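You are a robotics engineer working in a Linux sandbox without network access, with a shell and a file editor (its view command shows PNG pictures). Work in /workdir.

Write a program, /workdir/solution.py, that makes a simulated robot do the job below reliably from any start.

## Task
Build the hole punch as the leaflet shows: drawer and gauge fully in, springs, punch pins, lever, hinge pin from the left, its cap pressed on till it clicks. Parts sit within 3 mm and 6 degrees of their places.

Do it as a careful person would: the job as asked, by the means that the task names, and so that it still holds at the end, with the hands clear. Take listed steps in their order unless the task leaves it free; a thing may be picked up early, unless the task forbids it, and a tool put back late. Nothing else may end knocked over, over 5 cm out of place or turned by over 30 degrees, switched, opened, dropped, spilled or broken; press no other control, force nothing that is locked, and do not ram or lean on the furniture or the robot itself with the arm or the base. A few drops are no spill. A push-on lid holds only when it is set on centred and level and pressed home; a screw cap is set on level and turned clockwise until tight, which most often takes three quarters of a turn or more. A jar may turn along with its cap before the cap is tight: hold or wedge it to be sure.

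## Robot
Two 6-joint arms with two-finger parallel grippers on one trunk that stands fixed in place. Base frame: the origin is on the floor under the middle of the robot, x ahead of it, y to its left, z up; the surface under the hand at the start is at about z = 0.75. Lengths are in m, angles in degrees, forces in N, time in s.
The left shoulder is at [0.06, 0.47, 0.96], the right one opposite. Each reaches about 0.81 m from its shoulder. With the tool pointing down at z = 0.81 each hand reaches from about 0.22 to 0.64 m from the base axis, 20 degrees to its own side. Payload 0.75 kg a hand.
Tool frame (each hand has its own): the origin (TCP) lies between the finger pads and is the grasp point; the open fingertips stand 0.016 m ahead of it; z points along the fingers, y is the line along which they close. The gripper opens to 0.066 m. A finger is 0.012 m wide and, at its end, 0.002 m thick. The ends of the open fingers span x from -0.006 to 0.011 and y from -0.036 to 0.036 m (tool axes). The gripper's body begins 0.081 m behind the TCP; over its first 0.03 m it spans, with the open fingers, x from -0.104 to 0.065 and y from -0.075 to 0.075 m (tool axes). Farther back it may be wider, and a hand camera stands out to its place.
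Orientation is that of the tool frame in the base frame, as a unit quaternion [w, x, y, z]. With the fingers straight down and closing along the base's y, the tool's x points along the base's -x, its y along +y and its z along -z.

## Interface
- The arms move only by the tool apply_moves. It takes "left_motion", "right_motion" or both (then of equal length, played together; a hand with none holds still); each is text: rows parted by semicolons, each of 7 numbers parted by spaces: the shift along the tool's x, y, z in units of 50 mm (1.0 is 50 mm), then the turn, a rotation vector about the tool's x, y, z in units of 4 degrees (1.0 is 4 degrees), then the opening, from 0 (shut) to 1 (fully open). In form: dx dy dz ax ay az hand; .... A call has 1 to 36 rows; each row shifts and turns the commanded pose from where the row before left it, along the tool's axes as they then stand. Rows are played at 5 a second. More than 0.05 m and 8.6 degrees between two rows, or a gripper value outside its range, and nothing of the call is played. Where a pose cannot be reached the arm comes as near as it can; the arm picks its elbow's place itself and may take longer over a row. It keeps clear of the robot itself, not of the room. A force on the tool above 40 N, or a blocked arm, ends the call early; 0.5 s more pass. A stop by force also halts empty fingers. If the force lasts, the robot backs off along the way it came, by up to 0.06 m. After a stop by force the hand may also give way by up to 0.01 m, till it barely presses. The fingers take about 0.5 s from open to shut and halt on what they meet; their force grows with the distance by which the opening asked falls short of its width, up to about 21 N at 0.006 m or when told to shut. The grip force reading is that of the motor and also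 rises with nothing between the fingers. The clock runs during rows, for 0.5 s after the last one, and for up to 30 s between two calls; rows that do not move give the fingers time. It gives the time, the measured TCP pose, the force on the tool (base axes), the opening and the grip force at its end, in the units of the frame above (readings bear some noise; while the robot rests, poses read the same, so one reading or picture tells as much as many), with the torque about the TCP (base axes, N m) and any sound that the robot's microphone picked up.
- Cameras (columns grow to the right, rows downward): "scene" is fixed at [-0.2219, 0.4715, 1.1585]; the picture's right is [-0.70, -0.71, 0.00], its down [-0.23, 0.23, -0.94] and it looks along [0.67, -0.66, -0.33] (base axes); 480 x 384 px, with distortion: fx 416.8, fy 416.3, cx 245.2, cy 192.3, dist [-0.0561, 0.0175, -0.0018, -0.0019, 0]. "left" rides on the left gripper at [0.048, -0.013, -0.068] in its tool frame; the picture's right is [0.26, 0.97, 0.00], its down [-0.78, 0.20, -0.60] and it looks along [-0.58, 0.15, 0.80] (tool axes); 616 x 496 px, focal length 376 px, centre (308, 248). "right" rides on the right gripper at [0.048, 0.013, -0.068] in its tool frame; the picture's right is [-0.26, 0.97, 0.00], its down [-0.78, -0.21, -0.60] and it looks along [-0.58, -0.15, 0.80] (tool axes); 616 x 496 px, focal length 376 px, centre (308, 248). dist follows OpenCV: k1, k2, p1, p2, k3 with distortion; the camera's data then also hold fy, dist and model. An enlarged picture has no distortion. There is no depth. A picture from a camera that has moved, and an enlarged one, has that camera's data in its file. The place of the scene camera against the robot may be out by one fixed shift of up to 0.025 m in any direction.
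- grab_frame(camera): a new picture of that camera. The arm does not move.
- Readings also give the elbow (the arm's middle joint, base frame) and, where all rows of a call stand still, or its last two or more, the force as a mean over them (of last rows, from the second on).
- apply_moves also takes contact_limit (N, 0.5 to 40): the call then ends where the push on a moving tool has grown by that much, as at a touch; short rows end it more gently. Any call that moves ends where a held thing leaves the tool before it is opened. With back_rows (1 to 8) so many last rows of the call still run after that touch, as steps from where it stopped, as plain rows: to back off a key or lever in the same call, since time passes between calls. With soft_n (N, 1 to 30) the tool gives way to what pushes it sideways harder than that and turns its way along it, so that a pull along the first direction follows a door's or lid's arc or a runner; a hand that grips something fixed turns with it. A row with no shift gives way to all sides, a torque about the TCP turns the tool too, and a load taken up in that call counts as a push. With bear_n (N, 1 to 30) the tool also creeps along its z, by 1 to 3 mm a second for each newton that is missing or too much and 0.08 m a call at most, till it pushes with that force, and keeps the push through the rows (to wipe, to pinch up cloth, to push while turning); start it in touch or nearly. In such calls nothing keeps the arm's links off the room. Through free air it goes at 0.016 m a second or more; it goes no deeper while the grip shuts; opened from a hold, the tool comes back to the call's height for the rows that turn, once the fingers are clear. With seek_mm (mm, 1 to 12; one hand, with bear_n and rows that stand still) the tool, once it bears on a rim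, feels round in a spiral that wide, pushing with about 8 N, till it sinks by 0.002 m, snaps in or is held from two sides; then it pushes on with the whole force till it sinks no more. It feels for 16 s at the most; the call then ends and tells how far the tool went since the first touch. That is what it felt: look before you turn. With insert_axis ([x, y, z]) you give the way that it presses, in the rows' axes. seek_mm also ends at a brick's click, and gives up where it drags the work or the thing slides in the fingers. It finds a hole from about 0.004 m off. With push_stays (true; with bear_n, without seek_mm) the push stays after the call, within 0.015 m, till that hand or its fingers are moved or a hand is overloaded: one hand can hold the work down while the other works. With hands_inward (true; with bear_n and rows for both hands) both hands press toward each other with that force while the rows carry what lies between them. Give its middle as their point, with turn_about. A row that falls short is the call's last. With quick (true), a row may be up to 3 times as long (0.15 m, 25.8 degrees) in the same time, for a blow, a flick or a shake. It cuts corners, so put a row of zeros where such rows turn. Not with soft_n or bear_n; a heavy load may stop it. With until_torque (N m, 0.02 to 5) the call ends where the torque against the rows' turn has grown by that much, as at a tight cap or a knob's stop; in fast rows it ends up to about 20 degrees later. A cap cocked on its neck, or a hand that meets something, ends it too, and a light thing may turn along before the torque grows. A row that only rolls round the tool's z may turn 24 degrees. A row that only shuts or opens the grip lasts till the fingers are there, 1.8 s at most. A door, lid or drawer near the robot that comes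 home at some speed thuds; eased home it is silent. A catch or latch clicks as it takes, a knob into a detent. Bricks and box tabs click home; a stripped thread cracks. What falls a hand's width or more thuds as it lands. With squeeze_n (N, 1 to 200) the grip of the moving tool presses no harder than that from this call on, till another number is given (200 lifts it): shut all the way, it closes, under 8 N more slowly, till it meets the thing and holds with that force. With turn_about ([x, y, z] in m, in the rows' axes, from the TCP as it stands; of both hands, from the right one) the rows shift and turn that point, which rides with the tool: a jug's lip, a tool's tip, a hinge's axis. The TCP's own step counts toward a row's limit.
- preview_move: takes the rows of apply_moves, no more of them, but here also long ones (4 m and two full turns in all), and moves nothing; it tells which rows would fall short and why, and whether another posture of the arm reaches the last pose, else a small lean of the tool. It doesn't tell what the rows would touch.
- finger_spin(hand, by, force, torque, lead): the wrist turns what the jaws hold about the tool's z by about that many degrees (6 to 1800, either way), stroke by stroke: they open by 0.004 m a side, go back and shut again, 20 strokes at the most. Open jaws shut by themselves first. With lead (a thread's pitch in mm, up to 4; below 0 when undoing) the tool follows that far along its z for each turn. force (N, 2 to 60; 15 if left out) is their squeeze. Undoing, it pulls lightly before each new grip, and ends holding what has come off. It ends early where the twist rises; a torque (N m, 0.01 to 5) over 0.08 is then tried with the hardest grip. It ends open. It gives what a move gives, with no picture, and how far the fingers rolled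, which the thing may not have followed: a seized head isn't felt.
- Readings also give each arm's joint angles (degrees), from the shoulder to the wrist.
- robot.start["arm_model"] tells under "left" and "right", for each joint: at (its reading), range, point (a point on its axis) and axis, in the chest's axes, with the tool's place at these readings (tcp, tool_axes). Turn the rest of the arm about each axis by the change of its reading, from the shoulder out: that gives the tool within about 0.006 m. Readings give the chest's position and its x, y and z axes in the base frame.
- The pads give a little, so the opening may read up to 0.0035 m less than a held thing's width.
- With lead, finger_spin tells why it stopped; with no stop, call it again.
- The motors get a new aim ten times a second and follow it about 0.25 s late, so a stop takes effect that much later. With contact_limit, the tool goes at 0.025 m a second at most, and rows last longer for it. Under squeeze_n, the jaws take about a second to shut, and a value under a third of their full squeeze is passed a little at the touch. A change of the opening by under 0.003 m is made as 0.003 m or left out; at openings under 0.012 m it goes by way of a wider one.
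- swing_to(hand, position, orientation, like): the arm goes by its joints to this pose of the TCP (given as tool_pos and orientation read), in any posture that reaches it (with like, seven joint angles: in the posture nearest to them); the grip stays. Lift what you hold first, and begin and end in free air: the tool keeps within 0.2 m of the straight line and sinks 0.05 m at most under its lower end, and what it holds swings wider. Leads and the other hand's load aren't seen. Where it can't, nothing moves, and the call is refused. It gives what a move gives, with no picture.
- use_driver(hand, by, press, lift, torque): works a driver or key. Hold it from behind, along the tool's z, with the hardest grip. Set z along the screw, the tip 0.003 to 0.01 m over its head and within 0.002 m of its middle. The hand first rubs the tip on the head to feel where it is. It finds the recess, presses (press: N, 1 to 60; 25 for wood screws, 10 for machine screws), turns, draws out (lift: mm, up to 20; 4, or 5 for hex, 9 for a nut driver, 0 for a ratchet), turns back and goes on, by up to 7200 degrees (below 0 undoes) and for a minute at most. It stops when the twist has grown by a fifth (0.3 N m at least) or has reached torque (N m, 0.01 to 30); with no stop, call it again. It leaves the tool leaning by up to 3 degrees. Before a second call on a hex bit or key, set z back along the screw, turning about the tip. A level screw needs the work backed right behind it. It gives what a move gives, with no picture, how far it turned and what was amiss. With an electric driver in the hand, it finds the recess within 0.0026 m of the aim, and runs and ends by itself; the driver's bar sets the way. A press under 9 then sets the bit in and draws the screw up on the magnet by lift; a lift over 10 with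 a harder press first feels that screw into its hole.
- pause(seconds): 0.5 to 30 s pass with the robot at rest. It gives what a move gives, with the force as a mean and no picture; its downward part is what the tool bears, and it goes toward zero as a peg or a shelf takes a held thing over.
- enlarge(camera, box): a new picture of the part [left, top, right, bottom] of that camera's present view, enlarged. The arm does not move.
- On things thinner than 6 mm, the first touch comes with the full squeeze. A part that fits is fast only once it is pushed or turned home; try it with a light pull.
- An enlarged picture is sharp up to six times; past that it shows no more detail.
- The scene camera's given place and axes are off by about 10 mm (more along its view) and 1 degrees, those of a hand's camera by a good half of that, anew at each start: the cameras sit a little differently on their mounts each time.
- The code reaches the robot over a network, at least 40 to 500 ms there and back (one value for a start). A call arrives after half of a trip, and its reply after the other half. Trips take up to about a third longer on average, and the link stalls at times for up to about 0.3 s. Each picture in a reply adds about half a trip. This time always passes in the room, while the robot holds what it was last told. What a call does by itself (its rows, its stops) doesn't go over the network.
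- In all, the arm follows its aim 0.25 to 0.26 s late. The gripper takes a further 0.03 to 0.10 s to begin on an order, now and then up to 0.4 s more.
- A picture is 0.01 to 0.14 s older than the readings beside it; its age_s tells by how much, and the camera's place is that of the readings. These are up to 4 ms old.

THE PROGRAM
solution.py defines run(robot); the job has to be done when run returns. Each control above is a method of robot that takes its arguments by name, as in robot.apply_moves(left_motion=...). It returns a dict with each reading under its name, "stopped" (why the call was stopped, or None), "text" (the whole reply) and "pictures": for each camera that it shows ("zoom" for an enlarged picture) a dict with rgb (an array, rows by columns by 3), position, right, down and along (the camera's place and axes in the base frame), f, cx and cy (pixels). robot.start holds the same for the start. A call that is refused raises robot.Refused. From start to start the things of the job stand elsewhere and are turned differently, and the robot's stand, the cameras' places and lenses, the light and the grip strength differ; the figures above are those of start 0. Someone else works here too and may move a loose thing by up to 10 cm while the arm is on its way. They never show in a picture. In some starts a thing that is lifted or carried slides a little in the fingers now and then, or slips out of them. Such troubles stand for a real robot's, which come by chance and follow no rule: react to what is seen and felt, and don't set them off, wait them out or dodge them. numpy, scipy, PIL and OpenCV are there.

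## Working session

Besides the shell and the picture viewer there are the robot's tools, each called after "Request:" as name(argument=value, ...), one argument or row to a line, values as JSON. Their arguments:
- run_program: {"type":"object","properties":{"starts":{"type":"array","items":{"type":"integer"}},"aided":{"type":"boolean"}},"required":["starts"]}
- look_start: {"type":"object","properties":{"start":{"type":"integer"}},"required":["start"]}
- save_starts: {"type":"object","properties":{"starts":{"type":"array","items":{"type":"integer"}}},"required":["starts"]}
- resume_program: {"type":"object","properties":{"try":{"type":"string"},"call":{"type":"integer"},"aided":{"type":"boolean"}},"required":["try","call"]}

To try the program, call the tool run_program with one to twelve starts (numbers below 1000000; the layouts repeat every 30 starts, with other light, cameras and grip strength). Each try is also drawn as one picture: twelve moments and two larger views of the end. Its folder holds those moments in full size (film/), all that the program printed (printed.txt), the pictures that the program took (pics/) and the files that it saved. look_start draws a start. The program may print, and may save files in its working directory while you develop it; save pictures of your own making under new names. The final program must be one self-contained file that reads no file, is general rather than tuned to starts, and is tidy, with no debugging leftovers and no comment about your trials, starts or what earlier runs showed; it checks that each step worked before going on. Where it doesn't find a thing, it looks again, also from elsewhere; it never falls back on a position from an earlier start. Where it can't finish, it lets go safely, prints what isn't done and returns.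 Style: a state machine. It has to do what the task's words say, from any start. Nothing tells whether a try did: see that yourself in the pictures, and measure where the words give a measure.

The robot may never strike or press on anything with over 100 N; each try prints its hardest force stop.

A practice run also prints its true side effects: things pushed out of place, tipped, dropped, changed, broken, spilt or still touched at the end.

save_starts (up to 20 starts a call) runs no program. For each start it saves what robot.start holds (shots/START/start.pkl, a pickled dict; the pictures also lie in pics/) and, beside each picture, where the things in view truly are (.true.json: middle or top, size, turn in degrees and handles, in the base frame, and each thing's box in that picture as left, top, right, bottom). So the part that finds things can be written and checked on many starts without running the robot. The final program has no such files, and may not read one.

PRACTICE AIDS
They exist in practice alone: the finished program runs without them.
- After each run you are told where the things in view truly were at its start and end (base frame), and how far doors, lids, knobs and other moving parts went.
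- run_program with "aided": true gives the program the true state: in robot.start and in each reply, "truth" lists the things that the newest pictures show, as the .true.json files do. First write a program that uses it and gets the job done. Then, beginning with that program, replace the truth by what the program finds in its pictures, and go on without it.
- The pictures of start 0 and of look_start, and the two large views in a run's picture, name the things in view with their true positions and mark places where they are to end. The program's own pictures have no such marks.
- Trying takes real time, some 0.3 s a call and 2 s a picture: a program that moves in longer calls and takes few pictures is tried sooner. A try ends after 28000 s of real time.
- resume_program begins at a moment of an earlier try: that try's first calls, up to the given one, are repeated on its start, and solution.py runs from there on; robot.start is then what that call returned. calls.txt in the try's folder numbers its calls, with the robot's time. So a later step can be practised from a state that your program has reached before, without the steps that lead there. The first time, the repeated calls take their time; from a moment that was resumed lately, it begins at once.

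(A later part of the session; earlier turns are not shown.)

```bash
cd /workdir; cat src/i_routes.py src/j_finder.py src/k_plans.py
```

```text
# ---------------------------------------------------------------- ways through the room

DOWN = np.diag([-1.0, 1.0, -1.0])


class Trouble(Exception):
    """A step did not go as planned."""


def facing(yaw, lean):
    """The tool's axes when it points down, leaning by some degrees, with its camera looking toward the yaw."""
    return turn(Z * yaw * DEG) @ turn(Y * -lean * DEG) @ DOWN


class Router:
    """Finds viewpoints and free ways, and goes along them."""

    def __init__(self, scene):
        self.scene, self.belief, self.mover = scene, scene.belief, scene.mover

    def load(self, hand):
        name = self.scene.held_by(hand)
        return name and (self.scene.shapes[name], self.belief.local[name])

    def reachable(self, hand, tool, margin=4):
        return joint_margin(self.belief.joints_for(hand, tool)) > margin

    def _above(self, hand, tool, height):
        """The pose so much higher, drawn in toward the shoulder where the arm would be stretched out."""
        inward = unit((self.belief.world(f"{hand} shoulder") - tool)[:3, 3] * (X + Y))
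        tops = np.array([moved(tool, height * (Z + inward * share)) for share in np.linspace(0, 1, 11)])
        bends = self.belief.joints_for(hand, tops)[:, 2]
        return tops[np.argmax(np.minimum(bends, min(45 * DEG, self.belief.joints_for(hand, tool)[2] - DEG)))]

    def way_to(self, hand, goal, margin, gap=None):
        """The lowest way that goes up, across and down and keeps the margin; None if there is none."""
        start, load = self.belief.world(hand), self.load(hand)
        floor = max(start[2, 3], goal[2, 3])
        for rise in (0, 0.02, 0.045, 0.075, 0.11, 0.15):
            level = max(floor, min(start[2, 3], goal[2, 3]) + rise)
            tops = [self._above(hand, end, level - end[2, 3]) if rise else end for end in (start, goal)]
            first, last = (self.belief.joints_for(hand, top) for top in tops)
            across = np.linspace(first, last, int(np.abs(last - first).max() / (2.5 * DEG)) + 2)
            path = np.vstack([self.mover.line_to(hand, tops[0]), across, self.mover.line_to(hand, goal, tops[1])])
            if joint_margin(path[1:]).min() > min(0, joint_margin(path[0])) and self._free(hand, path, across, margin, gap, load):
                return path
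        return None

    def _free(self, hand, path, across, margin, gap, load):
        def room(joints):
            return self.scene.clearance(hand, self.belief.tool_at(hand, joints), gap, load, within=margin + MM)

        ends = min(room(path[0]), room(path[-1]), margin) - MM
        arm_ends = min(self.scene.arm_clearance(hand, path[0]), max(self.scene.arm_clearance(hand, path[-1]), 0.015), 0.035) - 3 * MM
        return (all(room(joints) > margin for joints in across[1:-1]) and all(room(joints) > ends for joints in path[::2])
                and all(self.scene.arm_clearance(hand, joints) > arm_ends for joints in path[::2]))

    def travel(self, hand, goal, opening=None):
        """Takes the tool to a pose in free air; the other arm makes way if it has to."""
        gap = max(self.scene.arms[hand].gap, opening or 0)
        crowded = self.scene.arm_clearance(hand, self.belief.joints_for(hand, goal)) < 0.015
        for margin, make_way in ((0.015, crowded), (0.015, True), (0.006, False)):
            if make_way and not self.scene.held_by(other(hand)):
                self.park(other(hand))
            path = self.way_to(hand, goal, margin, gap)
            if path is not None:
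                reason = self.mover.follow(hand, path, 0.5 if self.scene.held_by(hand) else 0.9, opening)
                if reason:
                    raise Trouble(f"the {hand} hand was stopped on its way: {reason}")
                return
        raise Trouble(f"there is no free way for the {hand} hand")

    def lift(self, hand):
        """Raises a hand that is down among the things."""
        tool = self.belief.world(hand)
        if self.scene.clearance(hand, tool, load=self.load(hand)) < 0.025 or tool[2, 3] < 0.06:
            self.mover.glide(hand, self._above(hand, tool, 0.035), free=False)

    def park(self, hand):
        """Takes an arm to its own side, high over the table."""
        side = 1 if hand == "left" else -1
        goal = self.belief.world("stand") @ pose([0.32, side * 0.40, 1.02], facing(-side * 15, 0))
        if size_of(difference(self.belief.world(hand), goal))[0] > 30:
            ways = (self.way_to(hand, goal, margin) for margin in (0.015, 0.003))
            path = next((way for way in ways if way is not None), None)
            if path is None:
                path = self.belief.joints_for(hand, np.array([self._above(hand, self.belief.world(hand), 0.08), goal]))
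            self.mover.follow(hand, path, 0.9)

    def viewpoints(self, hand, target, dislike, distances, spots=((0, -0.2),), leans=range(-30, 31, 10)):
        """Reachable tool poses whose camera sees the target, best first; dislike rates the lines of view in degrees."""
        mount = self.belief.local[f"{hand} camera"]
        axes = np.array([facing(yaw, lean) for yaw in range(-180, 180, 15) for lean in leans])
        tools, costs = [], []
        for (rank, distance), (place, spot) in itertools.product(enumerate(distances), enumerate(spots)):
            ray = mount[:3, :3] @ unit([*spot, 1])
            tool = np.tile(np.eye(4), (len(axes), 1, 1))
            tool[:, :3, :3], tool[:, :3, 3] = axes, target - axes @ (mount[:3, 3] + ray * distance)
            tools.append(tool)
            costs.append(dislike(axes @ ray) + 4 * rank + place)
        tools, costs = np.concatenate(tools), np.concatenate(costs)
        joints = self.belief.joints_for(hand, tools)
        costs += np.abs(joints - self.scene.arms[hand].joints).sum(1) / DEG / 25 + np.abs(joints[:, 3]) / DEG / 10
        order = np.argsort(costs)
        order = order[joint_margin(joints[order]) > 8]
        return tools[order], joints[order], costs[order]

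    def view_from_above(self, hand, target, sight=-Z, distances=(0.26, 0.3, 0.34)):
        """Takes a camera over a point; False if it cannot get there."""
        tools, angles, _ = self.viewpoints(hand, target, lambda rays: angle_between(rays, sight), distances)
        for tool, joints in zip(tools[:60], angles):
            if tool[2, 3] > 0.125 and self.scene.clearance(hand, tool, FULL_GAP) > 0.025:
                if self.scene.arm_clearance(hand, joints) < 0.045:
                    self.park(other(hand))
                self.travel(hand, tool, FULL_GAP)
                return True
        return False

    def watch(self, hand, points, across, partner_poses, but=()):
        """Takes a camera to where it sees the points, looking across a direction; False if it cannot."""
        scene, partner, arm = self.scene, other(hand), self.scene.arms[hand]
        target, mount = points.mean(0), self.belief.local[f"{hand} camera"]
        partner_joints = [self.belief.joints_for(partner, tool) for tool in partner_poses]
        screens = scene.things(but) + [(scene.hand_shape(partner), tool) for tool in partner_poses]

        def dislike(rays):
            return np.maximum(0, np.abs(angle_between(rays, across) - 90) - 25) / 2

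        def hidden(tool):
            eye = (tool @ mount)[:3, 3]
            return np.any([shape.hides(apply(inverse(place), eye), apply(inverse(place), points)) for shape, place in screens], 0).mean()

        spots = ((0, -0.2), (0, -0.38), (-0.35, -0.35), (0.35, -0.35))
        tools, angles, costs = self.viewpoints(hand, target, dislike, (0.19, 0.23, 0.27, 0.32), spots, range(-20, 51, 10))
        here = self.belief.world(hand)
        if arm.opening == FULL_GAP and not self.load(hand):
            sight = target - (here @ mount)[:3, 3]
            tools, angles = np.concatenate([[here], tools]), np.vstack([arm.joints, angles])
            costs = np.r_[dislike(sight) + (np.linalg.norm(sight) - 0.19) * 100, costs]
        costs = costs + 60 * (1 - scene.shows(hand, tools @ mount, points).mean(1)) + 100 * (tools[:, 2, 3] < 0.06)
        queue = [(cost, k, False) for k, cost in enumerate(costs) if cost < 90]
        heapq.heapify(queue)
        while queue:
            cost, k, rated = heapq.heappop(queue)
            if not rated:
                heapq.heappush(queue, (cost + 50 * hidden(tools[k]), k, True))
            elif all(scene.arm_clearance(hand, angles[k], joints) > 0.04 for joints in partner_joints):
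                if np.array_equal(tools[k], here):
                    return True
                path = self.way_to(hand, tools[k], 0.015, FULL_GAP) if scene.clearance(hand, tools[k], FULL_GAP) > 0.022 else None
                if path is not None:
                    return not self.mover.follow(hand, path, 0.9, FULL_GAP)
        return False


# ---------------------------------------------------------------- finding the parts

LEFT_SIDE, RIGHT_SIDE = ((-0.17, 0.15), (0.05, 0.42)), ((-0.17, 0.15), (-0.42, -0.02))
EVERYWHERE = ((-0.19, 0.17), (-0.43, 0.43))


def around(point, reach):
    return tuple((c - reach, c + reach) for c in point[:2])


def overhanging(kind):
    """A long part with one end on the table and its middle on the board's edge, or all on the table."""
    poses = [turned_about(kind.rests[0], np.zeros(3), turn(Y * pitch * DEG)) for pitch in (-12, -7, 7, 12, 0)]
    return [moved(place, Z * (-0.012 - apply(place, kind.shape.corners)[:, 2].min())) for place in poses]


def leaning(kind):
    """A pin that has tipped against something."""
    return [turned_about(kind.rests[0], np.zeros(3), turn(Y * tip * DEG)) for tip in (20, 35, 50, 65)]


def haunts(kind, region):
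    """Ways of resting and regions in which to search for a part, the likeliest first."""
    holders = {LEVER: at(98.7, 274.7, 19), HINGE_PIN: at(59.5, -209.6, 12.3, -90), CAP: at(115, -270, 12, 90)}
    if kind in holders:
        yield [moved(holders[kind], -holders[kind][:3, 3] * (X + Y))], around(holders[kind][:3, 3], 0.012), (-4, 0, 4)
    yaws = range(0, 360, 4 if kind.long else 12)
    upright = [rest for rest in kind.rests if kind.axis is not None and abs(rest[2, :3] @ kind.axis) > 0.99]
    lying = [rest for rest in kind.rests if not any(rest is it for it in upright)]
    yield (upright[:1], region, [0]) if kind.rests[0] is (upright or [None])[0] else (lying[:1], region, yaws)
    if kind in (DRAWER, GAUGE):
        (front, back), (right, left) = region
        for strip in (((front, -0.09), (right, left)), ((front, back), (0.315, left)), ((front, back), (right, -0.315))):
            yield overhanging(kind), strip, yaws
    yield lying + (leaning(kind) if kind is PIN else []), region, yaws
    yield upright, region, [0]
    plate = [(max(low, -0.06), min(high, 0.06)) for low, high in region]
    yield [moved(rest, Z * 0.02) for rest in kind.rests[:2]], plate, yaws


class Finder:
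    """Surveys the board from above and searches the pictures for parts."""

    def __init__(self, scene, router):
        self.scene, self.belief, self.router = scene, scene.belief, router

    def calibrate(self, hand):
        """Finds the fingers and the board with one hand's camera, from other places if need be."""
        side = 1 if hand == "left" else -1
        fingers = board = False
        for x, y, distance in ((0, 0, 0.33), (0, 0.07, 0.36), (-0.04, -0.05, 0.36), (0.05, 0.03, 0.3)):
            if self.router.view_from_above(hand, np.array([x, side * y, 0]), (0.2, -side * 0.35, -1), (distance, distance + 0.04)):
                fingers = fingers or self.scene.find_fingers(hand)
                board = fingers and self.scene.find_board(hand)
            if board:
                return
        raise Trouble(f"the {hand} camera does not find the board")

    def survey(self, region, most=5, views=()):
        """Takes pictures from above until each spot of the region has been seen about twice."""
        views = list(views)
        cells = np.array(list(itertools.product(*(np.arange(low, high, 0.02) for low, high in region), [0.015])))
        spots = np.array(list(itertools.product(*(np.arange(low - 0.06, high + 0.06, 0.05) for low, high in region), [0.175, 0.21])))
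        axes = [facing(yaw, lean) for yaw in range(-180, 180, 30) for lean in (-25, -10, 5)]
        tools = np.array([pose(spot, rotation) for spot in spots[np.abs(spots[:, 1]) < 0.36] for rotation in axes])
        options = {}
        near = [hand for hand, there in zip(HANDS, (region[1][1] > 0.04, region[1][0] < -0.04)) if there]
        for hand in [hand for hand in self.scene.free_hands() if hand in near] or self.scene.free_hands():
            mine = tools[joint_margin(self.belief.joints_for(hand, tools)) > 10]
            options[hand] = mine, self.scene.shows(hand, mine @ self.belief.local[f"{hand} camera"], cells)
        for _ in range(most):
            need = 0.35 ** sum((self.scene.shows(view.hand, view.camera[None], cells)[0] for view in views), np.zeros(len(cells)))
            if need.mean() < 0.14:
                break
            choices = []
            for hand, (mine, shown) in options.items():
                effort = np.abs(self.belief.joints_for(hand, mine) - self.scene.arms[hand].joints).sum(1)
                worth = shown @ need * (1 - 0.03 * effort)
                choices += [(worth[k], hand, mine[k]) for k in np.argsort(-worth)[:40]]
            for _, hand, tool in sorted(choices, key=lambda choice: -choice[0]):
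                if self.scene.clearance(hand, tool, FULL_GAP) > 0.025:
                    self.router.travel(hand, tool, FULL_GAP)
                    views.append(self.scene.look(hand))
                    break
        return views

    def _candidates(self, kind, views, places):
        known = self.scene.things()
        for view in views:
            self.scene.screen(view, [])
        rough, exact = ([Evidence(view, known, slack) for view in views] for slack in (3 if kind.long else 2, 1))
        for rests, region, yaws in places:
            found = []
            for _, start in search(rough, kind.shape, rests, yaws, region, (3 if kind.long else 1.5) * MM):
                level = abs(start[2, :3]).max() > 0.999
                doubt = lying_doubt(start, 3, 4, *((0.7, 1.5) if level else (3, 6)))
                fit = fit_shape([(view, kind.shape) for view in views], start, doubt)
                centre = apply(fit.pose, kind.centre)
                free = all(shape.distance(apply(inverse(place), [centre]))[0] > 1.5 * MM for shape, place in known[1:])
                fit.score = sum(evidence.scores(kind.shape, fit.pose, np.zeros((1, 3)))[0] for evidence in exact)
                found += [fit] * int(free and fit.support > 0.5)
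            yield found

    def find(self, name, kind, views, region):
        """Searches the views for one more part of a kind and enters it under that name."""
        best = None
        for found in self._candidates(kind, views, haunts(kind, region)):
            best = max(found + [best] * (best is not None), key=lambda fit: fit.score, default=None)
            if best is not None and best.score > 0.6:
                break
        if best is None or best.score < 0.3:
            return False
        place = kind.levelled(best.pose)
        level = abs(place[2, :3]).max() > 0.9995
        self.scene.enter(name, kind.shape, place, lying_doubt(place, 2, 2, *((0.4, 0.6) if level else (1.5, 3))))
        return True

    def find_again(self, name, kind):
        """Looks for a thing round where it was, then over the whole board."""
        near, views = self.scene.last_seen.get(name), []
        for region, most in [(around(near, 0.13), 3)] * (near is not None) + [(LEFT_SIDE, 4), (RIGHT_SIDE, 4), (EVERYWHERE, 4)]:
            region = tuple((max(a[0], b[0]), min(a[1], b[1])) for a, b in zip(region, EVERYWHERE))
            views = self.survey(region, most, views)
            if self.find(name, kind, views, region):
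                return
        raise Trouble(f"the {name} is nowhere to be seen")

    def confirm_base(self):
        """Looks whether the base still stands where it is thought to, and searches for it if not."""
        scene, place = self.scene, self.belief.world("base")
        self.belief.loosen("base", lying_doubt(place, 2, 1.5, 0.01, 0.01))
        for hand in scene.free_hands():
            if self.router.view_from_above(hand, place[:3, 3], distances=(0.3, 0.34, 0.38)):
                fits = scene.look(hand).fits
                self.router.park(hand)
                if fits["base"].support > 0.55:
                    return
        region = around(place[:3, 3], 0.13)
        views = self.survey(region, 3)
        scene.forget("base")
        if not self.find("base", PUNCH, views, region):
            scene.shapes["base"] = BASE
            raise Trouble("the base is nowhere to be seen")
        self.belief.loosen("base", lying_doubt(self.belief.world("base"), 1, 1, 0.01, 0.01))


# ---------------------------------------------------------------- choosing hand and grip

HOVER, STAND_OFF = 0.04, 0.012


class Plan:
    """Which hand takes a part, how it holds it, and how the part is spun about its axis at each end."""

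    def __init__(self, hand, grip, lean, cost):
        self.hand, self.grip, self.lean, self.cost = hand, grip, lean, cost
        self.hold = grip.tool(lean)
        self.pick_spin = self.place_spin = self.opening = self.release = None


class Planner:
    """Weighs grips for reach and room, at the pick and at the goal."""

    def __init__(self, scene):
        self.scene, self.belief = scene, scene.belief

    def _options(self, plan, name, kind, poses, gaps, picking):
        """The cheapest spin, with the widest opening, at which the hand fits at all the part's poses."""
        spins = kind.spins()
        tools = np.array([[place @ spin @ plan.hold for place in poses] for spin in spins])
        joints = self.belief.joints_for(plan.hand, tools)
        margin = joint_margin(joints).min(1)
        stretch = np.maximum(0, 60 - joints[..., 2].min(1) / DEG)
        costs = 60 / np.maximum(margin, 1) + np.abs(joints[..., 3]).max(1) / DEG / 30 + stretch ** 2 / 25
        slant = np.abs(tools[:, 0, 2, 1])
        usable = (margin > 4) & (tools[:, 0, 2, 2] < (-0.48 if plan.grip.width else -0.1)) & (slant < (0.2 if picking else 0.05))
        best = None
        for k in sorted(np.flatnonzero(usable), key=lambda k: costs[k] + 30 * slant[k]):
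            if best is not None and costs[k] > best[0]:
                break
            for rank, gap in enumerate(gaps):
                room = min(self.scene.clearance(plan.hand, moved(tool, Z * 2 * MM * picking), gap, but=[name], within=0.008)
                           for tool in tools[k])
                if room > 1.5 * MM:
                    cost = costs[k] + 30 * slant[k] + 3 * rank + (0.008 - room) / MM
                    best = (cost, spins[k], gap) if best is None or cost < best[0] else best
                    break
        return best

    def plans(self, name, kind, source, goals, fitting):
        """All plans that take a part from a pose through the goal poses, the best first."""
        found = []
        for hand, grip in itertools.product(HANDS, kind.grips):
            for rank, lean in enumerate(grip.leans if grip.for_fitting or not fitting else ()):
                plan = Plan(hand, grip, lean, grip.cost + 2.5 * rank)
                pick = self._options(plan, name, kind, [source, moved(source, Z * HOVER)], grip.width + np.array([0.016, 0.009]), True)
                place = pick and self._options(plan, name, kind, goals, grip.width + np.array([0.008, 0.005]), not fitting)
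                if place:
                    plan.cost += pick[0] + place[0]
                    (plan.pick_spin, plan.opening), (plan.place_spin, plan.release) = pick[1:], place[1:]
                    found.append(plan)
        return sorted(found, key=lambda plan: plan.cost)

    def to_seat(self, name, source):
        seat, base = SEATS[name], self.belief.world("base")
        goals = [base @ seat.short(distance) for distance in (seat.let_go, seat.mouths[0] + STAND_OFF)]
        return self.plans(name, seat.kind, source, goals, True)

    def to_push(self, name, hands):
        """The best plan for shut fingertips that follow a part into its seat."""
        seat, found = SEATS[name], []
        start = seat.misfit(self.belief.local[name], seat.push.point)[0] + STAND_OFF
        way = [self.belief.world("base") @ seat.short(distance) for distance in np.linspace(0, start, 5)]
        for hand, (rank, lean) in itertools.product(hands, enumerate(seat.push.leans)):
            plan = Plan(hand, seat.push, lean, 4 * rank)
            place = self._options(plan, name, seat.kind, way, [0.0], False)
            if place:
                plan.cost, plan.place_spin = plan.cost + place[0], place[1]
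                found.append(plan)
        return min(found, key=lambda plan: plan.cost, default=None)

    def free_spots(self, name):
        """Poses in which a part can lie on the board, well away from other things."""
        kind, things = SEATS[name].kind, self.scene.things([None, name])
        for yaw, x, y in itertools.product(range(0, 360, 30), (-0.1, -0.07, -0.03, 0.02), np.arange(-0.24, 0.25, 0.03)):
            spot = pose([x, y, 0], turn(Z * yaw * DEG)) @ kind.rests[0]
            corners = apply(spot, kind.shape.corners)
            on_board = corners[:, 0].min() > -0.115 and np.abs(corners[:, 1]).max() < 0.34
            on_mat = ((np.abs(corners[:, 0]) < 0.08) & (np.abs(corners[:, 1]) < 0.09)).any()
            if on_board and not on_mat and BOARD.gap_to(kind.shape, moved(spot, Z * 0.004), 0.004) > 0.002:
                room = min(shape.gap_to(kind.shape, inverse(place) @ spot) for shape, place in things)
                if room > 0.015:
                    yield spot, room

    def stopover(self, name):
        """A free spot on the board from which the part can be taken to its seat, and the plan to get it there."""
        kind, source, choices = SEATS[name].kind, self.belief.world(name), []
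        for spot, room in self.free_spots(name):
            ease = max(joint_margin(self.belief.joints_for(hand, spot @ kind.grips[0].tool(20))) for hand in HANDS)
            if ease > 6:
                choices.append((np.linalg.norm(spot[:2, 3] - self.belief.world("stand")[:2, 3]) - room - min(ease, 25) / 500, spot))
        found = []
        for count, (_, spot) in enumerate(sorted(choices, key=lambda choice: choice[0])):
            if found and count > 60:
                break
            first = self.plans(name, kind, source, [spot, moved(spot, Z * HOVER)], False)
            second = first and self.to_seat(name, spot)
            if second:
                found.append((first[0].cost + second[0].cost, spot, first[0]))
        return min(found, key=lambda entry: entry[0])[1:] if found else None

    def resting_spot(self, name, plan):
        """A near spot where a held part can be laid down, and taken up again for its seat."""
        here, kind = self.belief.world(name), SEATS[name].kind
        spots = sorted((spot for spot, _ in self.free_spots(name)), key=lambda spot: size_of(difference(here, spot)) @ np.ones(2))
        for choosy, spot in itertools.product((True, False), spots):
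            place = self._options(plan, name, kind, [spot, moved(spot, Z * HOVER)], plan.grip.width + np.array([0.008, 0.005]), True)
            if place and (not choosy or self.to_seat(name, spot)):
                _, plan.place_spin, plan.release = place
                return spot
        raise Trouble(f"there is no room to lay the {name} down")
```

```bash
cd /workdir; cat src/l_handling.py
```

```text
# ---------------------------------------------------------------- taking parts and putting them down

def checked(reason):
    if reason:
        raise Trouble(f"the robot stopped: {reason}")


class Handler:
    """Looks at single parts, takes them and lets them go."""

    def __init__(self, scene, router):
        self.scene, self.belief, self.mover, self.router = scene, scene.belief, scene.mover, router
        self.plans = {}

    def inspect(self, hand, name, wide=True):
        """Looks at a part, whole and enlarged. Gives whether it was seen."""
        if wide:
            self.scene.look(hand, [name])
        self.view = self.scene.look(hand, [name], self.scene.showing(name))
        return self.view.fits[name].taken and self.view.fits[name].support > 0.5

    def examine(self, name):
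        """Measures a part on the base, from better viewpoints if need be. Gives whether it was seen."""
        belief, way = self.belief, self.belief.world("base")[:3, :3] @ SEATS[name].way
        points = self.scene.showing(name)
        hands = sorted(self.scene.free_hands(), key=lambda hand: np.linalg.norm(belief.world(hand)[:3, 3] - points.mean(0)))
        belief.loosen(name, spread(1.5, 3, pose(apply(inverse(belief.world(name)), points.mean(0)))))
        seen = any([self.inspect(hand, name) for hand in hands if self.scene.faces(hand, points)])
        for hand in hands:
            along = way @ belief.world(name)[:3, :3]
            if seen and along @ belief.doubt(name, "base")[:3, :3] @ along < (0.45 * MM) ** 2:
                break
            if other(hand) in hands:
                self.router.park(other(hand))
            if self.router.watch(hand, points, way, [belief.world(other(hand))], [name]):
                seen = self.inspect(hand, name) or seen
        return seen

    def _confirm(self, hand, name, wide):
        if not self.inspect(hand, name, wide):
            self.scene.forget(name)
            raise Trouble(f"the {name} is not where it was")

    def pick(self, name, plan):
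        hand, belief, arm, kind = plan.hand, self.belief, self.scene.arms[plan.hand], SEATS[name].kind

        def grasp(height=0.0):
            return moved(belief.world(name) @ plan.pick_spin @ plan.hold, Z * height)

        wide_open = min(FULL_GAP, plan.opening + 0.03)
        roomy = self.scene.clearance(hand, grasp(0.018), wide_open) > 0.004
        self.router.travel(hand, grasp(HOVER), wide_open if roomy else plan.opening)
        belief.loosen(name, lying_doubt(belief.world(name), 1, 1.5))
        self._confirm(hand, name, True)
        if kind.reversed is not None and self.scene.prefers(self.view, name, belief.world(name) @ kind.reversed):
            raise Trouble(f"the {name} lies the other way round")
        checked(self.mover.glide(hand, grasp(0.018)))
        self._confirm(hand, name, False)
        checked(self.mover.glide(hand, grasp(0.014), opening=plan.opening))
        checked(self.mover.glide(hand, grasp(), 0.15))
        checked(self.mover.settle(hand, grasp(), 1.5))
        checked(self.mover.set_opening(hand, plan.grip.width - 0.003, 6))
        checked(self.mover.set_opening(hand, 0))
        if not -0.0045 < arm.gap - plan.grip.width < 0.003:
            self.mover.set_opening(hand, plan.opening, 3)
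            belief.loosen(name, lying_doubt(belief.world(name), 3, 5, 1, 3))
            raise Trouble(f"the fingers did not get the {name}")
        self._take_along(name, plan)
        checked(self.mover.glide(hand, moved(belief.world(hand), Z * 0.028), 0.15))
        self.inspect(hand, name, wide=False)
        if self.has_dropped(hand):
            raise Trouble(f"the {name} did not come along")

    def _take_along(self, name, plan):
        """The fingers have centred and squared the part; it now rides with the hand."""
        belief, unspin = self.belief, lever_of(inverse(plan.pick_spin))
        local = inverse(belief.world(plan.hand)) @ belief.world(name) @ plan.pick_spin
        point = apply(local, plan.grip.point)
        local = moved(turned_about(local, point, turn_onto(local[:3, :3] @ plan.grip.closing, Y)), -Y * point[1])
        doubt = unspin @ belief.doubt(name, plan.hand) @ unspin.T
        belief.put(name, plan.hand, local, doubt + spread([0.5, 0.3, 0.4], [1, 1.5, 1], inverse(local) @ pose(Grip.PINCH)))
        self.plans[name] = plan

    def has_dropped(self, hand):
        name = self.scene.held_by(hand)
        return name is not None and self.scene.arms[hand].gap < max(self.plans[name].grip.width - 0.0045, 0.002)

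    def let_go(self, name, parent):
        """Opens a little and lifts the hand clear."""
        plan = self.plans[name]
        self.belief.attach(name, parent)
        self.belief.loosen(name, spread(0.7, 1.5))
        self.mover.set_opening(plan.hand, plan.release, 5)
        self.mover.glide(plan.hand, moved(self.belief.world(plan.hand), Z * 0.03), 0.15)

    def put_down(self, name, spot):
        plan = self.plans[name]

        def tool(height):
            return moved(spot, Z * height) @ plan.place_spin @ inverse(self.belief.local[name])

        self.router.travel(plan.hand, tool(0.025))
        self.inspect(plan.hand, name)
        checked(self.mover.glide(plan.hand, tool(0.001), 0.15, free=False))
        self.let_go(name, None)
        self.belief.put(name, None, spot, lying_doubt(spot, 3, 4, 0.5, 1))


# ---------------------------------------------------------------- fitting, pushing and pressing

class Guide:
    """Moves a hand along the way into a part's seat; point is what has to be in line, in the part's frame."""

    def __init__(self, handler, name, plan, point):
        self.handler, self.scene, self.belief, self.mover = handler, handler.scene, handler.belief, handler.mover
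        self.name, self.seat, self.plan, self.hand, self.point = name, SEATS[name], plan, plan.hand, point
        self.arm = self.scene.arms[plan.hand]
        self.sideways = np.array([X, np.cross(self.seat.way, X)])

    def held(self):
        """The part's pose in the tool's frame."""
        return inverse(self.plan.place_spin @ self.plan.hold)

    def tool(self, short, offset=(0, 0)):
        """The tool's pose that has the part so far short of its seat."""
        return self.belief.world("base") @ moved(self.seat.short(short), np.dot(offset, self.sideways)) @ inverse(self.held())

    def error(self):
        """How far the tool has the part short of its seat, and how far to the side of its way."""
        part = inverse(self.belief.world("base")) @ self.belief.world(self.hand) @ self.held()
        away = apply(part, self.point) - apply(self.seat.pose, self.point)
        return -away @ self.seat.way, self.sideways @ away

    def may_have_nudged(self, shift_mm):
        self.belief.loosen("base", lying_doubt(self.belief.world("base"), shift_mm, 0.75 * shift_mm, 0.01, 0.01))

    def slide_to(self, short, pace=0.1, free=False):
        checked(self.mover.glide(self.hand, self.tool(short), pace, free=free))
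        self.may_have_nudged(0.7)

    def back_out(self, short):
        """Draws straight back to that distance, if the hand is on the way in."""
        along, aside = self.error()
        if along < short and np.linalg.norm(aside) < 0.02:
            self.mover.glide(self.hand, self.tool(short, aside), 0.2, free=False)


class Fitting(Guide):
    """Leads a held part into its seat while the other hand's camera watches."""

    def __init__(self, handler, name):
        super().__init__(handler, name, handler.plans[name], SEATS[name].tip)
        self.start, self.watcher = self.seat.mouths[0] + STAND_OFF, None

    def held(self):
        return self.belief.local[self.name] @ inverse(self.plan.place_spin)

    def focus(self, place):
        """Some points on the leading end of the part, were the part at that place."""
        points = self.scene.shapes[self.name].feelers
        points = points[np.abs((points - self.point) @ self.seat.pose[:3, :3].T @ self.seat.way) < 0.02]
        points = points[np.abs(points - self.point)[:, 0] < 0.03]
        return apply(place, points[::len(points) // 30 + 1])

    def look(self, wide=False):
        """Measures part and base with the watching camera and the own one."""
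        if self.handler.has_dropped(self.hand):
            raise Trouble(f"the {self.name} has left the fingers")
        views = []
        for hand in filter(None, (self.watcher, self.hand)):
            if wide:
                views.append(self.scene.look(hand, [self.name]))
            views.append(self.scene.look(hand, [self.name], self.focus(self.belief.world(self.name)), 0.024))
        for name in ("base", self.name):
            fits = [view.fits[name] for view in views if view.fits[name].count > 60]
            if fits and max(fit.support for fit in fits) < 0.5:
                raise Trouble(f"the {name} is not as it should be")

    def approach(self):
        """Posts the watching camera and brings the part before its seat."""
        watcher, base = other(self.hand), self.belief.world("base")
        points = np.vstack([self.focus(base @ self.seat.short(short)) for short in (self.start, self.seat.mouths[0] + 0.002)])
        poses = [self.tool(self.start), self.tool(self.seat.let_go)]
        sight = points.mean(0) - (poses[0] @ self.belief.local[f"{self.hand} camera"])[:3, 3]
        if self.handler.router.watch(watcher, points, sight, poses, [self.name]):
            self.watcher = watcher
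            fit = self.scene.look(watcher).fits["base"]
            if fit.count > 60 and not fit.taken:
                raise Trouble("the base is not where it was")
        self.handler.router.travel(self.hand, self.tool(self.start))
        self.belief.loosen(self.name, spread([0.5, 0.1, 0.5], [0.2, 1.5, 0.2], inverse(self.belief.local[self.name]) @ pose(Grip.PINCH)))
        self.look(wide=True)

    def line_up(self, short):
        for _ in range(3):
            self.slide_to(short, free=short > self.seat.mouths[0])
            self.look()
            along, aside = self.error()
            if np.linalg.norm(aside) < 1.8 * MM and abs(along - short) < 2.5 * MM:
                break

    def peck(self, back, goal, offset):
        """Draws back to one distance from the seat and goes straight on to another."""
        shorts = [*np.linspace(self.error()[0], back, 3)[1:], back, *np.linspace(back, goal, 6)[1:]]
        path = self.belief.joints_for(self.hand, np.array([self.tool(short, offset) for short in shorts]))
        checked(self.mover.play({self.hand: self.arm.sliding_aims(path)[0]}))
        self.may_have_nudged(0.3)

    def pass_mouth(self, mouth):
        """Pecks at a hole, in a widening spiral, until the part is seen to have gone in."""
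        back, goal = mouth + 0.0035, max(mouth - 0.0045, self.seat.let_go)
        for series in range(6):
            if series or self.error()[0] > back + 0.004:
                self.line_up(back + 0.0015)
            stray = np.zeros(2)
            for count in range(4 * series, 4 * series + 4):
                spot = 0.09 * MM * count * np.array([np.cos(2.4 * count), np.sin(2.4 * count)])
                self.peck(back, goal, spot - stray)
                short, aside = self.error()
                if short < (mouth + goal) / 2:
                    break
                stray += 0.4 * np.clip(aside - spot, -4 * MM, 4 * MM)
            self.look()
            if self.error()[0] < (mouth + goal) / 2:
                return
        raise Trouble(f"the {self.name} does not go in")

    def lead_in(self):
        """Takes the part through each opening on its way, and on to where it can be let go."""
        for mouth in self.seat.mouths:
            self.pass_mouth(mouth)
        for beyond in (0, 0.001, 0.002):
            if self.error()[0] > self.seat.let_go + 0.0012:
                self.slide_to(self.seat.let_go - beyond)
                self.look()
        if self.error()[0] > self.seat.let_go + 0.004:
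            raise Trouble(f"the {self.name} sticks")

    def withdraw(self):
        if self.scene.held_by(self.hand) == self.name and not self.handler.has_dropped(self.hand):
            self.back_out(self.start)


class Pushing(Guide):
    """Pushes a part along its way with the shut fingertips."""

    def __init__(self, handler, name, plan):
        super().__init__(handler, name, plan, plan.grip.point)
        self.force = 0.0

    def come_behind(self):
        start = self.seat.misfit(self.belief.local[self.name], self.point)[0] + STAND_OFF
        self.handler.router.travel(self.hand, self.tool(start), 0.0)
        self.look()
        checked(self.mover.settle(self.hand, self.tool(start - 0.006), 1.5, Grip.NAIL))

    def look(self):
        fit = self.scene.look(self.hand).fits["base"]
        if fit.count > 60 and not fit.taken:
            raise Trouble("the base is not where it was")

    def note_part(self):
        """The part has gone along with the fingertips."""
        spin = pose(rotation=self.seat.spin_of(self.belief.local[self.name]))
        place = self.seat.short(max(self.error()[0], 0)) @ spin
        self.belief.put(self.name, "base", place, spread(0.3 + 1.2 * np.abs(self.seat.way), 0.5, pose(rotation=place[:3, :3].T)))

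    def push_home(self, beyond):
        """Pushes in stages, as long as the base stays put, and leans on at the end as if to go beyond."""
        self.come_behind()
        base = self.belief.world("base")
        for short in (*np.arange(self.error()[0] - 0.035, 0.008, -0.03), -beyond):
            self.slide_to(short, 0.15)
            self.note_part()
            self.look()
            if size_of(difference(base, self.belief.world("base")))[0] > 6:
                break
        self.note_part()

    def aims_toward(self, force):
        """Aims that keep the fingertips in line and raise their push to so many newtons."""
        tool = self.tool(self.error()[0])
        joints = self.belief.joints_for(self.hand, tool)
        way = tool[:3, :3].T @ self.belief.world("base")[:3, :3] @ self.seat.way
        lead = (lever_of(pose(-Grip.NAIL)) @ joint_twists(joints))[:3].T @ way / STIFFNESS
        goal = self.arm.resting_aim(joints) + lead * force
        rows = 3 + int(abs(force - self.force) / 3)
        self.force = force
        return np.vstack([np.linspace(self.arm.aim, goal, rows + 1)[1:], goal, goal])

    def feel_give(self):
        """Under load the hand is not where the motors have it; its camera tells where it is."""
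        self.belief.loosen(self.hand, spread(1.2, 0.4))
        self.may_have_nudged(0.5)
        self.look()

    def withdraw(self):
        self.back_out(self.error()[0] + STAND_OFF)


def squeeze(mover, sides):
    """Lets two hands push toward each other, harder step by step, until it clicks. Gives whether it did."""
    def push(force):
        checked(mover.play({side.hand: side.aims_toward(force) for side in sides}))

    try:
        for force in np.arange(2, 31, 2):
            push(force)
            if mover.clicked:
                break
            for side in sides:
                side.feel_give()
            if mover.clicked or any(np.linalg.norm(side.error()[1]) > 0.004 or np.linalg.norm(side.arm.force) > 33 for side in sides):
                break
    finally:
        push(0)
    return mover.clicked
```

```bash
cd /workdir; cat src/m_job.py; cat o.sh res.sh show.py p1.py dev.py
```

```text
# ---------------------------------------------------------------- the job

TWINS = {"left spring": "right spring", "left pin": "right pin"}
SURVEYS = {"right": (RIGHT_SIDE, ("hinge pin", "cap", "drawer", "right pin", "left pin")),
           "left": (LEFT_SIDE, ("lever", "gauge", "right spring", "left spring"))}
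MOST_SETBACKS = 8


class Job:
    """The state machine. Each state is a method that does one step and gives the name of the next state.

    survey -> choose -> locate | relay | set_down -> choose
                     -> pick -> insert -> check -> push | press -> check -> choose ... -> finish
    Any trouble leads to recover, and too much of it to give_up.
    """

    def __init__(self, robot):
        self.scene = Scene(robot)
        self.belief, self.mover = self.scene.belief, self.scene.mover
        self.router, self.planner = Router(self.scene), Planner(self.scene)
        self.finder, self.handler = Finder(self.scene, self.router), Handler(self.scene, self.router)
        self.state, self.name, self.plan = "survey", None, None
        self.done, self.guides = set(), []
        self.setbacks, self.pushes = collections.Counter(), collections.Counter()
        self.surveyed = self.reviewed = False

    def run(self):
        while self.state != "end":
            self.step()
        missing = [name for name in SEATS if name not in self.done]
        print("Not done: " + ", ".join(missing) if missing else "The hole punch is built.")

    def step(self):
        try:
            self.state = getattr(self, self.state)()
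        except (Trouble, self.scene.robot.Refused, np.linalg.LinAlgError) as trouble:
            print(f"Trouble in {self.state}: {trouble}")
            self.state = {"give_up": "finish", "finish": "end"}.get(self.state, "recover")

    def load(self):
        return self.scene.held_by("left") or self.scene.held_by("right")

    def survey(self):
        """Finds how the cameras sit, and where the board and the parts are."""
        for hand in HANDS:
            self.mover.anchor(hand)
        for hand in HANDS:
            self.router.park(hand)
        for hand, (region, names) in SURVEYS.items():
            self.finder.calibrate(hand)
            views = self.finder.survey(region)
            for name in names:
                if name not in self.scene.shapes:
                    self.finder.find(name, SEATS[name].kind, views, region)
            self.router.park(hand)
        self.surveyed = True
        return "choose"

    def choose(self):
        """Takes up the first step of the leaflet that is not done, and decides how to go about it."""
        if len(self.done) == len(SEATS) and not self.reviewed:
            self.done, self.reviewed = self.done - {"drawer", "gauge"}, True
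        self.name = name = next((name for name in SEATS if name not in self.done), None)
        if name is None:
            return "finish"
        if name in self.scene.shapes and self.belief.parent[name] == "base":
            return "check"
        if self.load():
            return "insert" if self.load() == name else "set_down"
        if name not in self.scene.shapes:
            return "locate"
        twin = TWINS.get(name, "")
        if twin in self.scene.shapes and self.belief.parent[twin] is None and self.belief.world(twin)[1, 3] > self.belief.world(name)[1, 3]:
            self.scene.swap(name, twin)
        self.plan = next(iter(self.planner.to_seat(name, self.belief.world(name))), None)
        return "pick" if self.plan else "relay"

    def locate(self):
        self.finder.find_again(self.name, SEATS[self.name].kind)
        return "choose"

    def relay(self):
        """Lays the part down where, and how, a hand can take it to its seat."""
        found = self.planner.stopover(self.name)
        if found is None:
            self.scene.forget(self.name)
            raise Trouble(f"there is no way to take the {self.name}")
        spot, self.plan = found
        self.handler.pick(self.name, self.plan)
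        self.handler.put_down(self.name, spot)
        return "choose"

    def set_down(self):
        name = self.load()
        self.handler.put_down(name, self.planner.resting_spot(name, self.handler.plans[name]))
        return "choose"

    def pick(self):
        self.handler.pick(self.name, self.plan)
        return "insert"

    def insert(self):
        fitting = Fitting(self.handler, self.name)
        self.guides = [fitting]
        fitting.approach()
        if self.name == "cap":
            self.hang_cap(fitting)
        else:
            fitting.lead_in()
        self.handler.let_go(self.name, "base")
        return "check"

    def hang_cap(self, fitting):
        """Slips the cap on the hinge pin, which the other hand keeps from sliding out."""
        self.mover.clicked, fitting.watcher = False, None
        backing = self.pushing("hinge pin", [other(fitting.hand)])
        backing.push_home(0.003)
        fitting.lead_in()
        backing.look()
        if backing.error()[0] > 0.003:
            backing.note_part()
            raise Trouble("the cap has pushed the hinge pin out")

    def pushing(self, name, hands=HANDS):
        plan = self.planner.to_push(name, hands)
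        if plan is None:
            raise Trouble(f"there is no way to push the {name}")
        self.guides.append(Pushing(self.handler, name, plan))
        return self.guides[-1]

    def check(self):
        """Looks at the part on the base and tells what is still to do with it."""
        name, seat = self.name, SEATS[self.name]
        self.guides = []
        if not self.handler.examine(name):
            self.belief.put(name, "base", seat.pose, spread(1, 2))
            if not self.handler.examine(name):
                self.scene.forget(name)
                raise Trouble(f"the {name} is not on the base")
        short, aside, tilt = seat.misfit(self.belief.local[name], seat.tip)
        if abs(short) < seat.slack and aside < 0.0022 and tilt < 5.5 and (name != "cap" or self.mover.clicked):
            self.done.add(name)
            return "choose"
        if seat.push and short < seat.mouths[-1] - 0.002 and aside < 0.004 and tilt < 20:
            return "set_down" if self.load() else "press" if name == "cap" else "push"
        self.belief.attach(name, None)
        raise Trouble(f"the {name} sits wrongly")

    def push(self):
        self.pushes[self.name] += 1
        if self.pushes[self.name] > 4:
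            raise Trouble(f"the {self.name} does not go home")
        pushing = self.pushing(self.name)
        pushing.push_home(0.001 + 0.004 * self.pushes[self.name])
        pushing.withdraw()
        return "check"

    def press(self):
        """Presses the cap on against the hinge pin's head."""
        sides = [self.pushing("hinge pin", ["left"]), self.pushing("cap", ["right"])]
        for side in sides:
            side.push_home(0.001)
        had_clicked, self.mover.clicked = self.mover.clicked, False
        clicked = squeeze(self.mover, sides)
        self.mover.clicked = clicked or had_clicked
        for side in reversed(sides):
            side.note_part()
            side.withdraw()
        if not clicked:
            raise Trouble("the cap has not clicked")
        return "check"

    def clear_away(self):
        """Backs the hands out of the work, notes what they have dropped and parks the empty ones."""
        guides, self.guides = self.guides, []
        for guide in guides:
            guide.withdraw()
        for hand in HANDS:
            name = self.scene.held_by(hand)
            if self.handler.has_dropped(hand):
                self.belief.attach(name, "base")
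                short, aside, _ = SEATS[name].misfit(self.belief.local[name], SEATS[name].tip)
                if short > SEATS[name].mouths[0] + 0.02 or aside > 0.005:
                    self.scene.forget(name)
            self.router.lift(hand)
        for hand in self.scene.free_hands():
            self.router.park(hand)

    def recover(self):
        """Takes stock after trouble. Every other time the part is laid down and taken afresh."""
        self.setbacks[self.name] += 1
        if self.setbacks[self.name] > MOST_SETBACKS:
            return "give_up"
        if not self.surveyed:
            return "survey"
        if self.guides:
            self.done -= set(SEATS[self.name].rests_on)
        self.clear_away()
        self.finder.confirm_base()
        return "set_down" if self.load() and self.setbacks[self.name] % 2 == 0 else "choose"

    def give_up(self):
        self.clear_away()
        if self.load():
            self.set_down()
        return "finish"

    def finish(self):
        for hand in HANDS:
            if self.scene.held_by(hand):
                self.handler.let_go(self.scene.held_by(hand), None)
            self.router.lift(hand)
            self.router.park(hand)
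        return "end"


def run(robot):
    Job(robot).run()
#!/bin/bash
# o.sh RUN [L]: short log
if [ -z "$2" ]; then cut -c1-175 /workdir/runs/$1/out.txt | sed 's/ sd \[.*//' | grep -v "^\[[0-9]*\] L"; else cut -c1-175 /workdir/runs/$1/out.txt | sed 's/ sd \[.*//'; fi
#!/bin/bash
# res.sh RUN K [extra files]: build a solution that resumes from state K of RUN
cd /workdir; r=$1; k=$2; shift 2; ./mk.sh z_debug.py "$@"
python3 - <<P
import base64,zlib
open('solution.py','a').write("\nRESUME=%r\n"%base64.b64encode(zlib.compress(open('runs/$r/S$k.pkl','rb').read())))
P
grep "==== S$k" runs/$r/out.txt
exec(open('/workdir/looks.py').read())
I=[int(a) for a in sys.argv[2].split(',')]
sheet([drawn(get_look(sys.argv[1],i)) for i in I],int(sys.argv[3]) if len(sys.argv)>3 else 3,tags=I,scale=float(sys.argv[4]) if len(sys.argv)>4 else 0.85)
exec(open('/workdir/dev.py').read());exec(open('/workdir/z_debug.py').read())
def say(*a): pass
class R0:
    Refused=Exception
def job_of(run,k): return load_job(open(f'/workdir/runs/{run}/S{k:02d}.pkl','rb').read(),R0())
if __name__=='__main__':
    J=job_of('019_start0',2);B=J.belief;P=J.planner;S=J.scene
    for n,seat in SEATS.items():
        t=time.time();pl=P.to_seat(n,seat,B.world(n));print(n,[(p.hand,p.lean,round(float(p.cost))) for p in pl[:4]],round(time.time()-t,1))
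        if not pl:
            r=P.stopover(n,seat,B.world(n));print('  stop',r and (fmtp(r[0]),r[1].hand,r[1].lean),round(time.time()-t,1))
        B.put(n,'base',seat.pose,spread(1,1))
        if seat.push:
            p=P.to_push(n,seat,seat.let_go);print('  push',p and (p.hand,p.lean,p.cost))
            for lean in (30,50,70):
              if n in('cap','hinge pin'):
                T=B.world('base')@seat.pose@seat.push.tool(lean);q=B.joints_for(p.hand,T);Jt=(lever_of(pose(-Grip.NAIL))@joint_twists(q))[:3];Jw=T[:3,:3]@Jt
                print('    ',lean,q/DEG,'lead deg@25N',Jw.T@seat.way*25/STIFFNESS/DEG,'C mm/N',Jw@(Jw.T@seat.way/STIFFNESS)*1000)
import pickle,glob,sys,time,json,os
for _f in sorted(glob.glob('/workdir/src/[a-y]_*.py')): exec(compile(open(_f).read(),_f,'exec'))
np.set_printoptions(precision=3,suppress=True,linewidth=170)
def load(run): return pickle.load(open(f'/workdir/runs/{run}/log.pkl','rb'))
def campose(p): return pose(p['position'],Rotation.from_matrix(np.c_[p['right'],p['down'],p['along']]).as_matrix())
def overlay(view,items,scale=1,gain=None):
    im=view.rgb.astype(np.float32)
    if gain: im=255*(im/255)**gain
    im=cv2.resize(im.astype(np.uint8),None,fx=scale,fy=scale,interpolation=cv2.INTER_CUBIC)
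    cols=[(255,0,255),(0,255,0),(0,200,255),(255,128,0),(255,0,0),(0,0,255)]
    for k,(sh,pl) in enumerate(items):
        e=Edges(view,sh,pl,step=4.0/scale,most=3000)
        for p in e.pixels:
            x,y=np.round((p+0.5)*scale-0.5).astype(int); im[y,x]=cols[k%6]
            if scale<2: im[y,x+1]=cols[k%6]
    return im
def sheet(ims,cols=3,out='/workdir/pics/a.png',tags=None,scale=1):
    ims=[np.ascontiguousarray(cv2.resize(i,None,fx=scale,fy=scale,interpolation=cv2.INTER_AREA) if scale!=1 else i.copy()) for i in ims]
    for i,t in zip(ims,tags or []): cv2.putText(i,str(t),(4,14),0,0.5,(0,0,0),3); cv2.putText(i,str(t),(4,14),0,0.5,(255,255,0),1)
    while len(ims)%cols: ims.append(ims[0]*0)
    cv2.imwrite(out,np.vstack([np.hstack(ims[i:i+cols]) for i in range(0,len(ims),cols)])[:,:,::-1])
def fmt(M): return f"{M[:3,3]*1000} {turn_vector(M[:3,:3])/DEG}"
```

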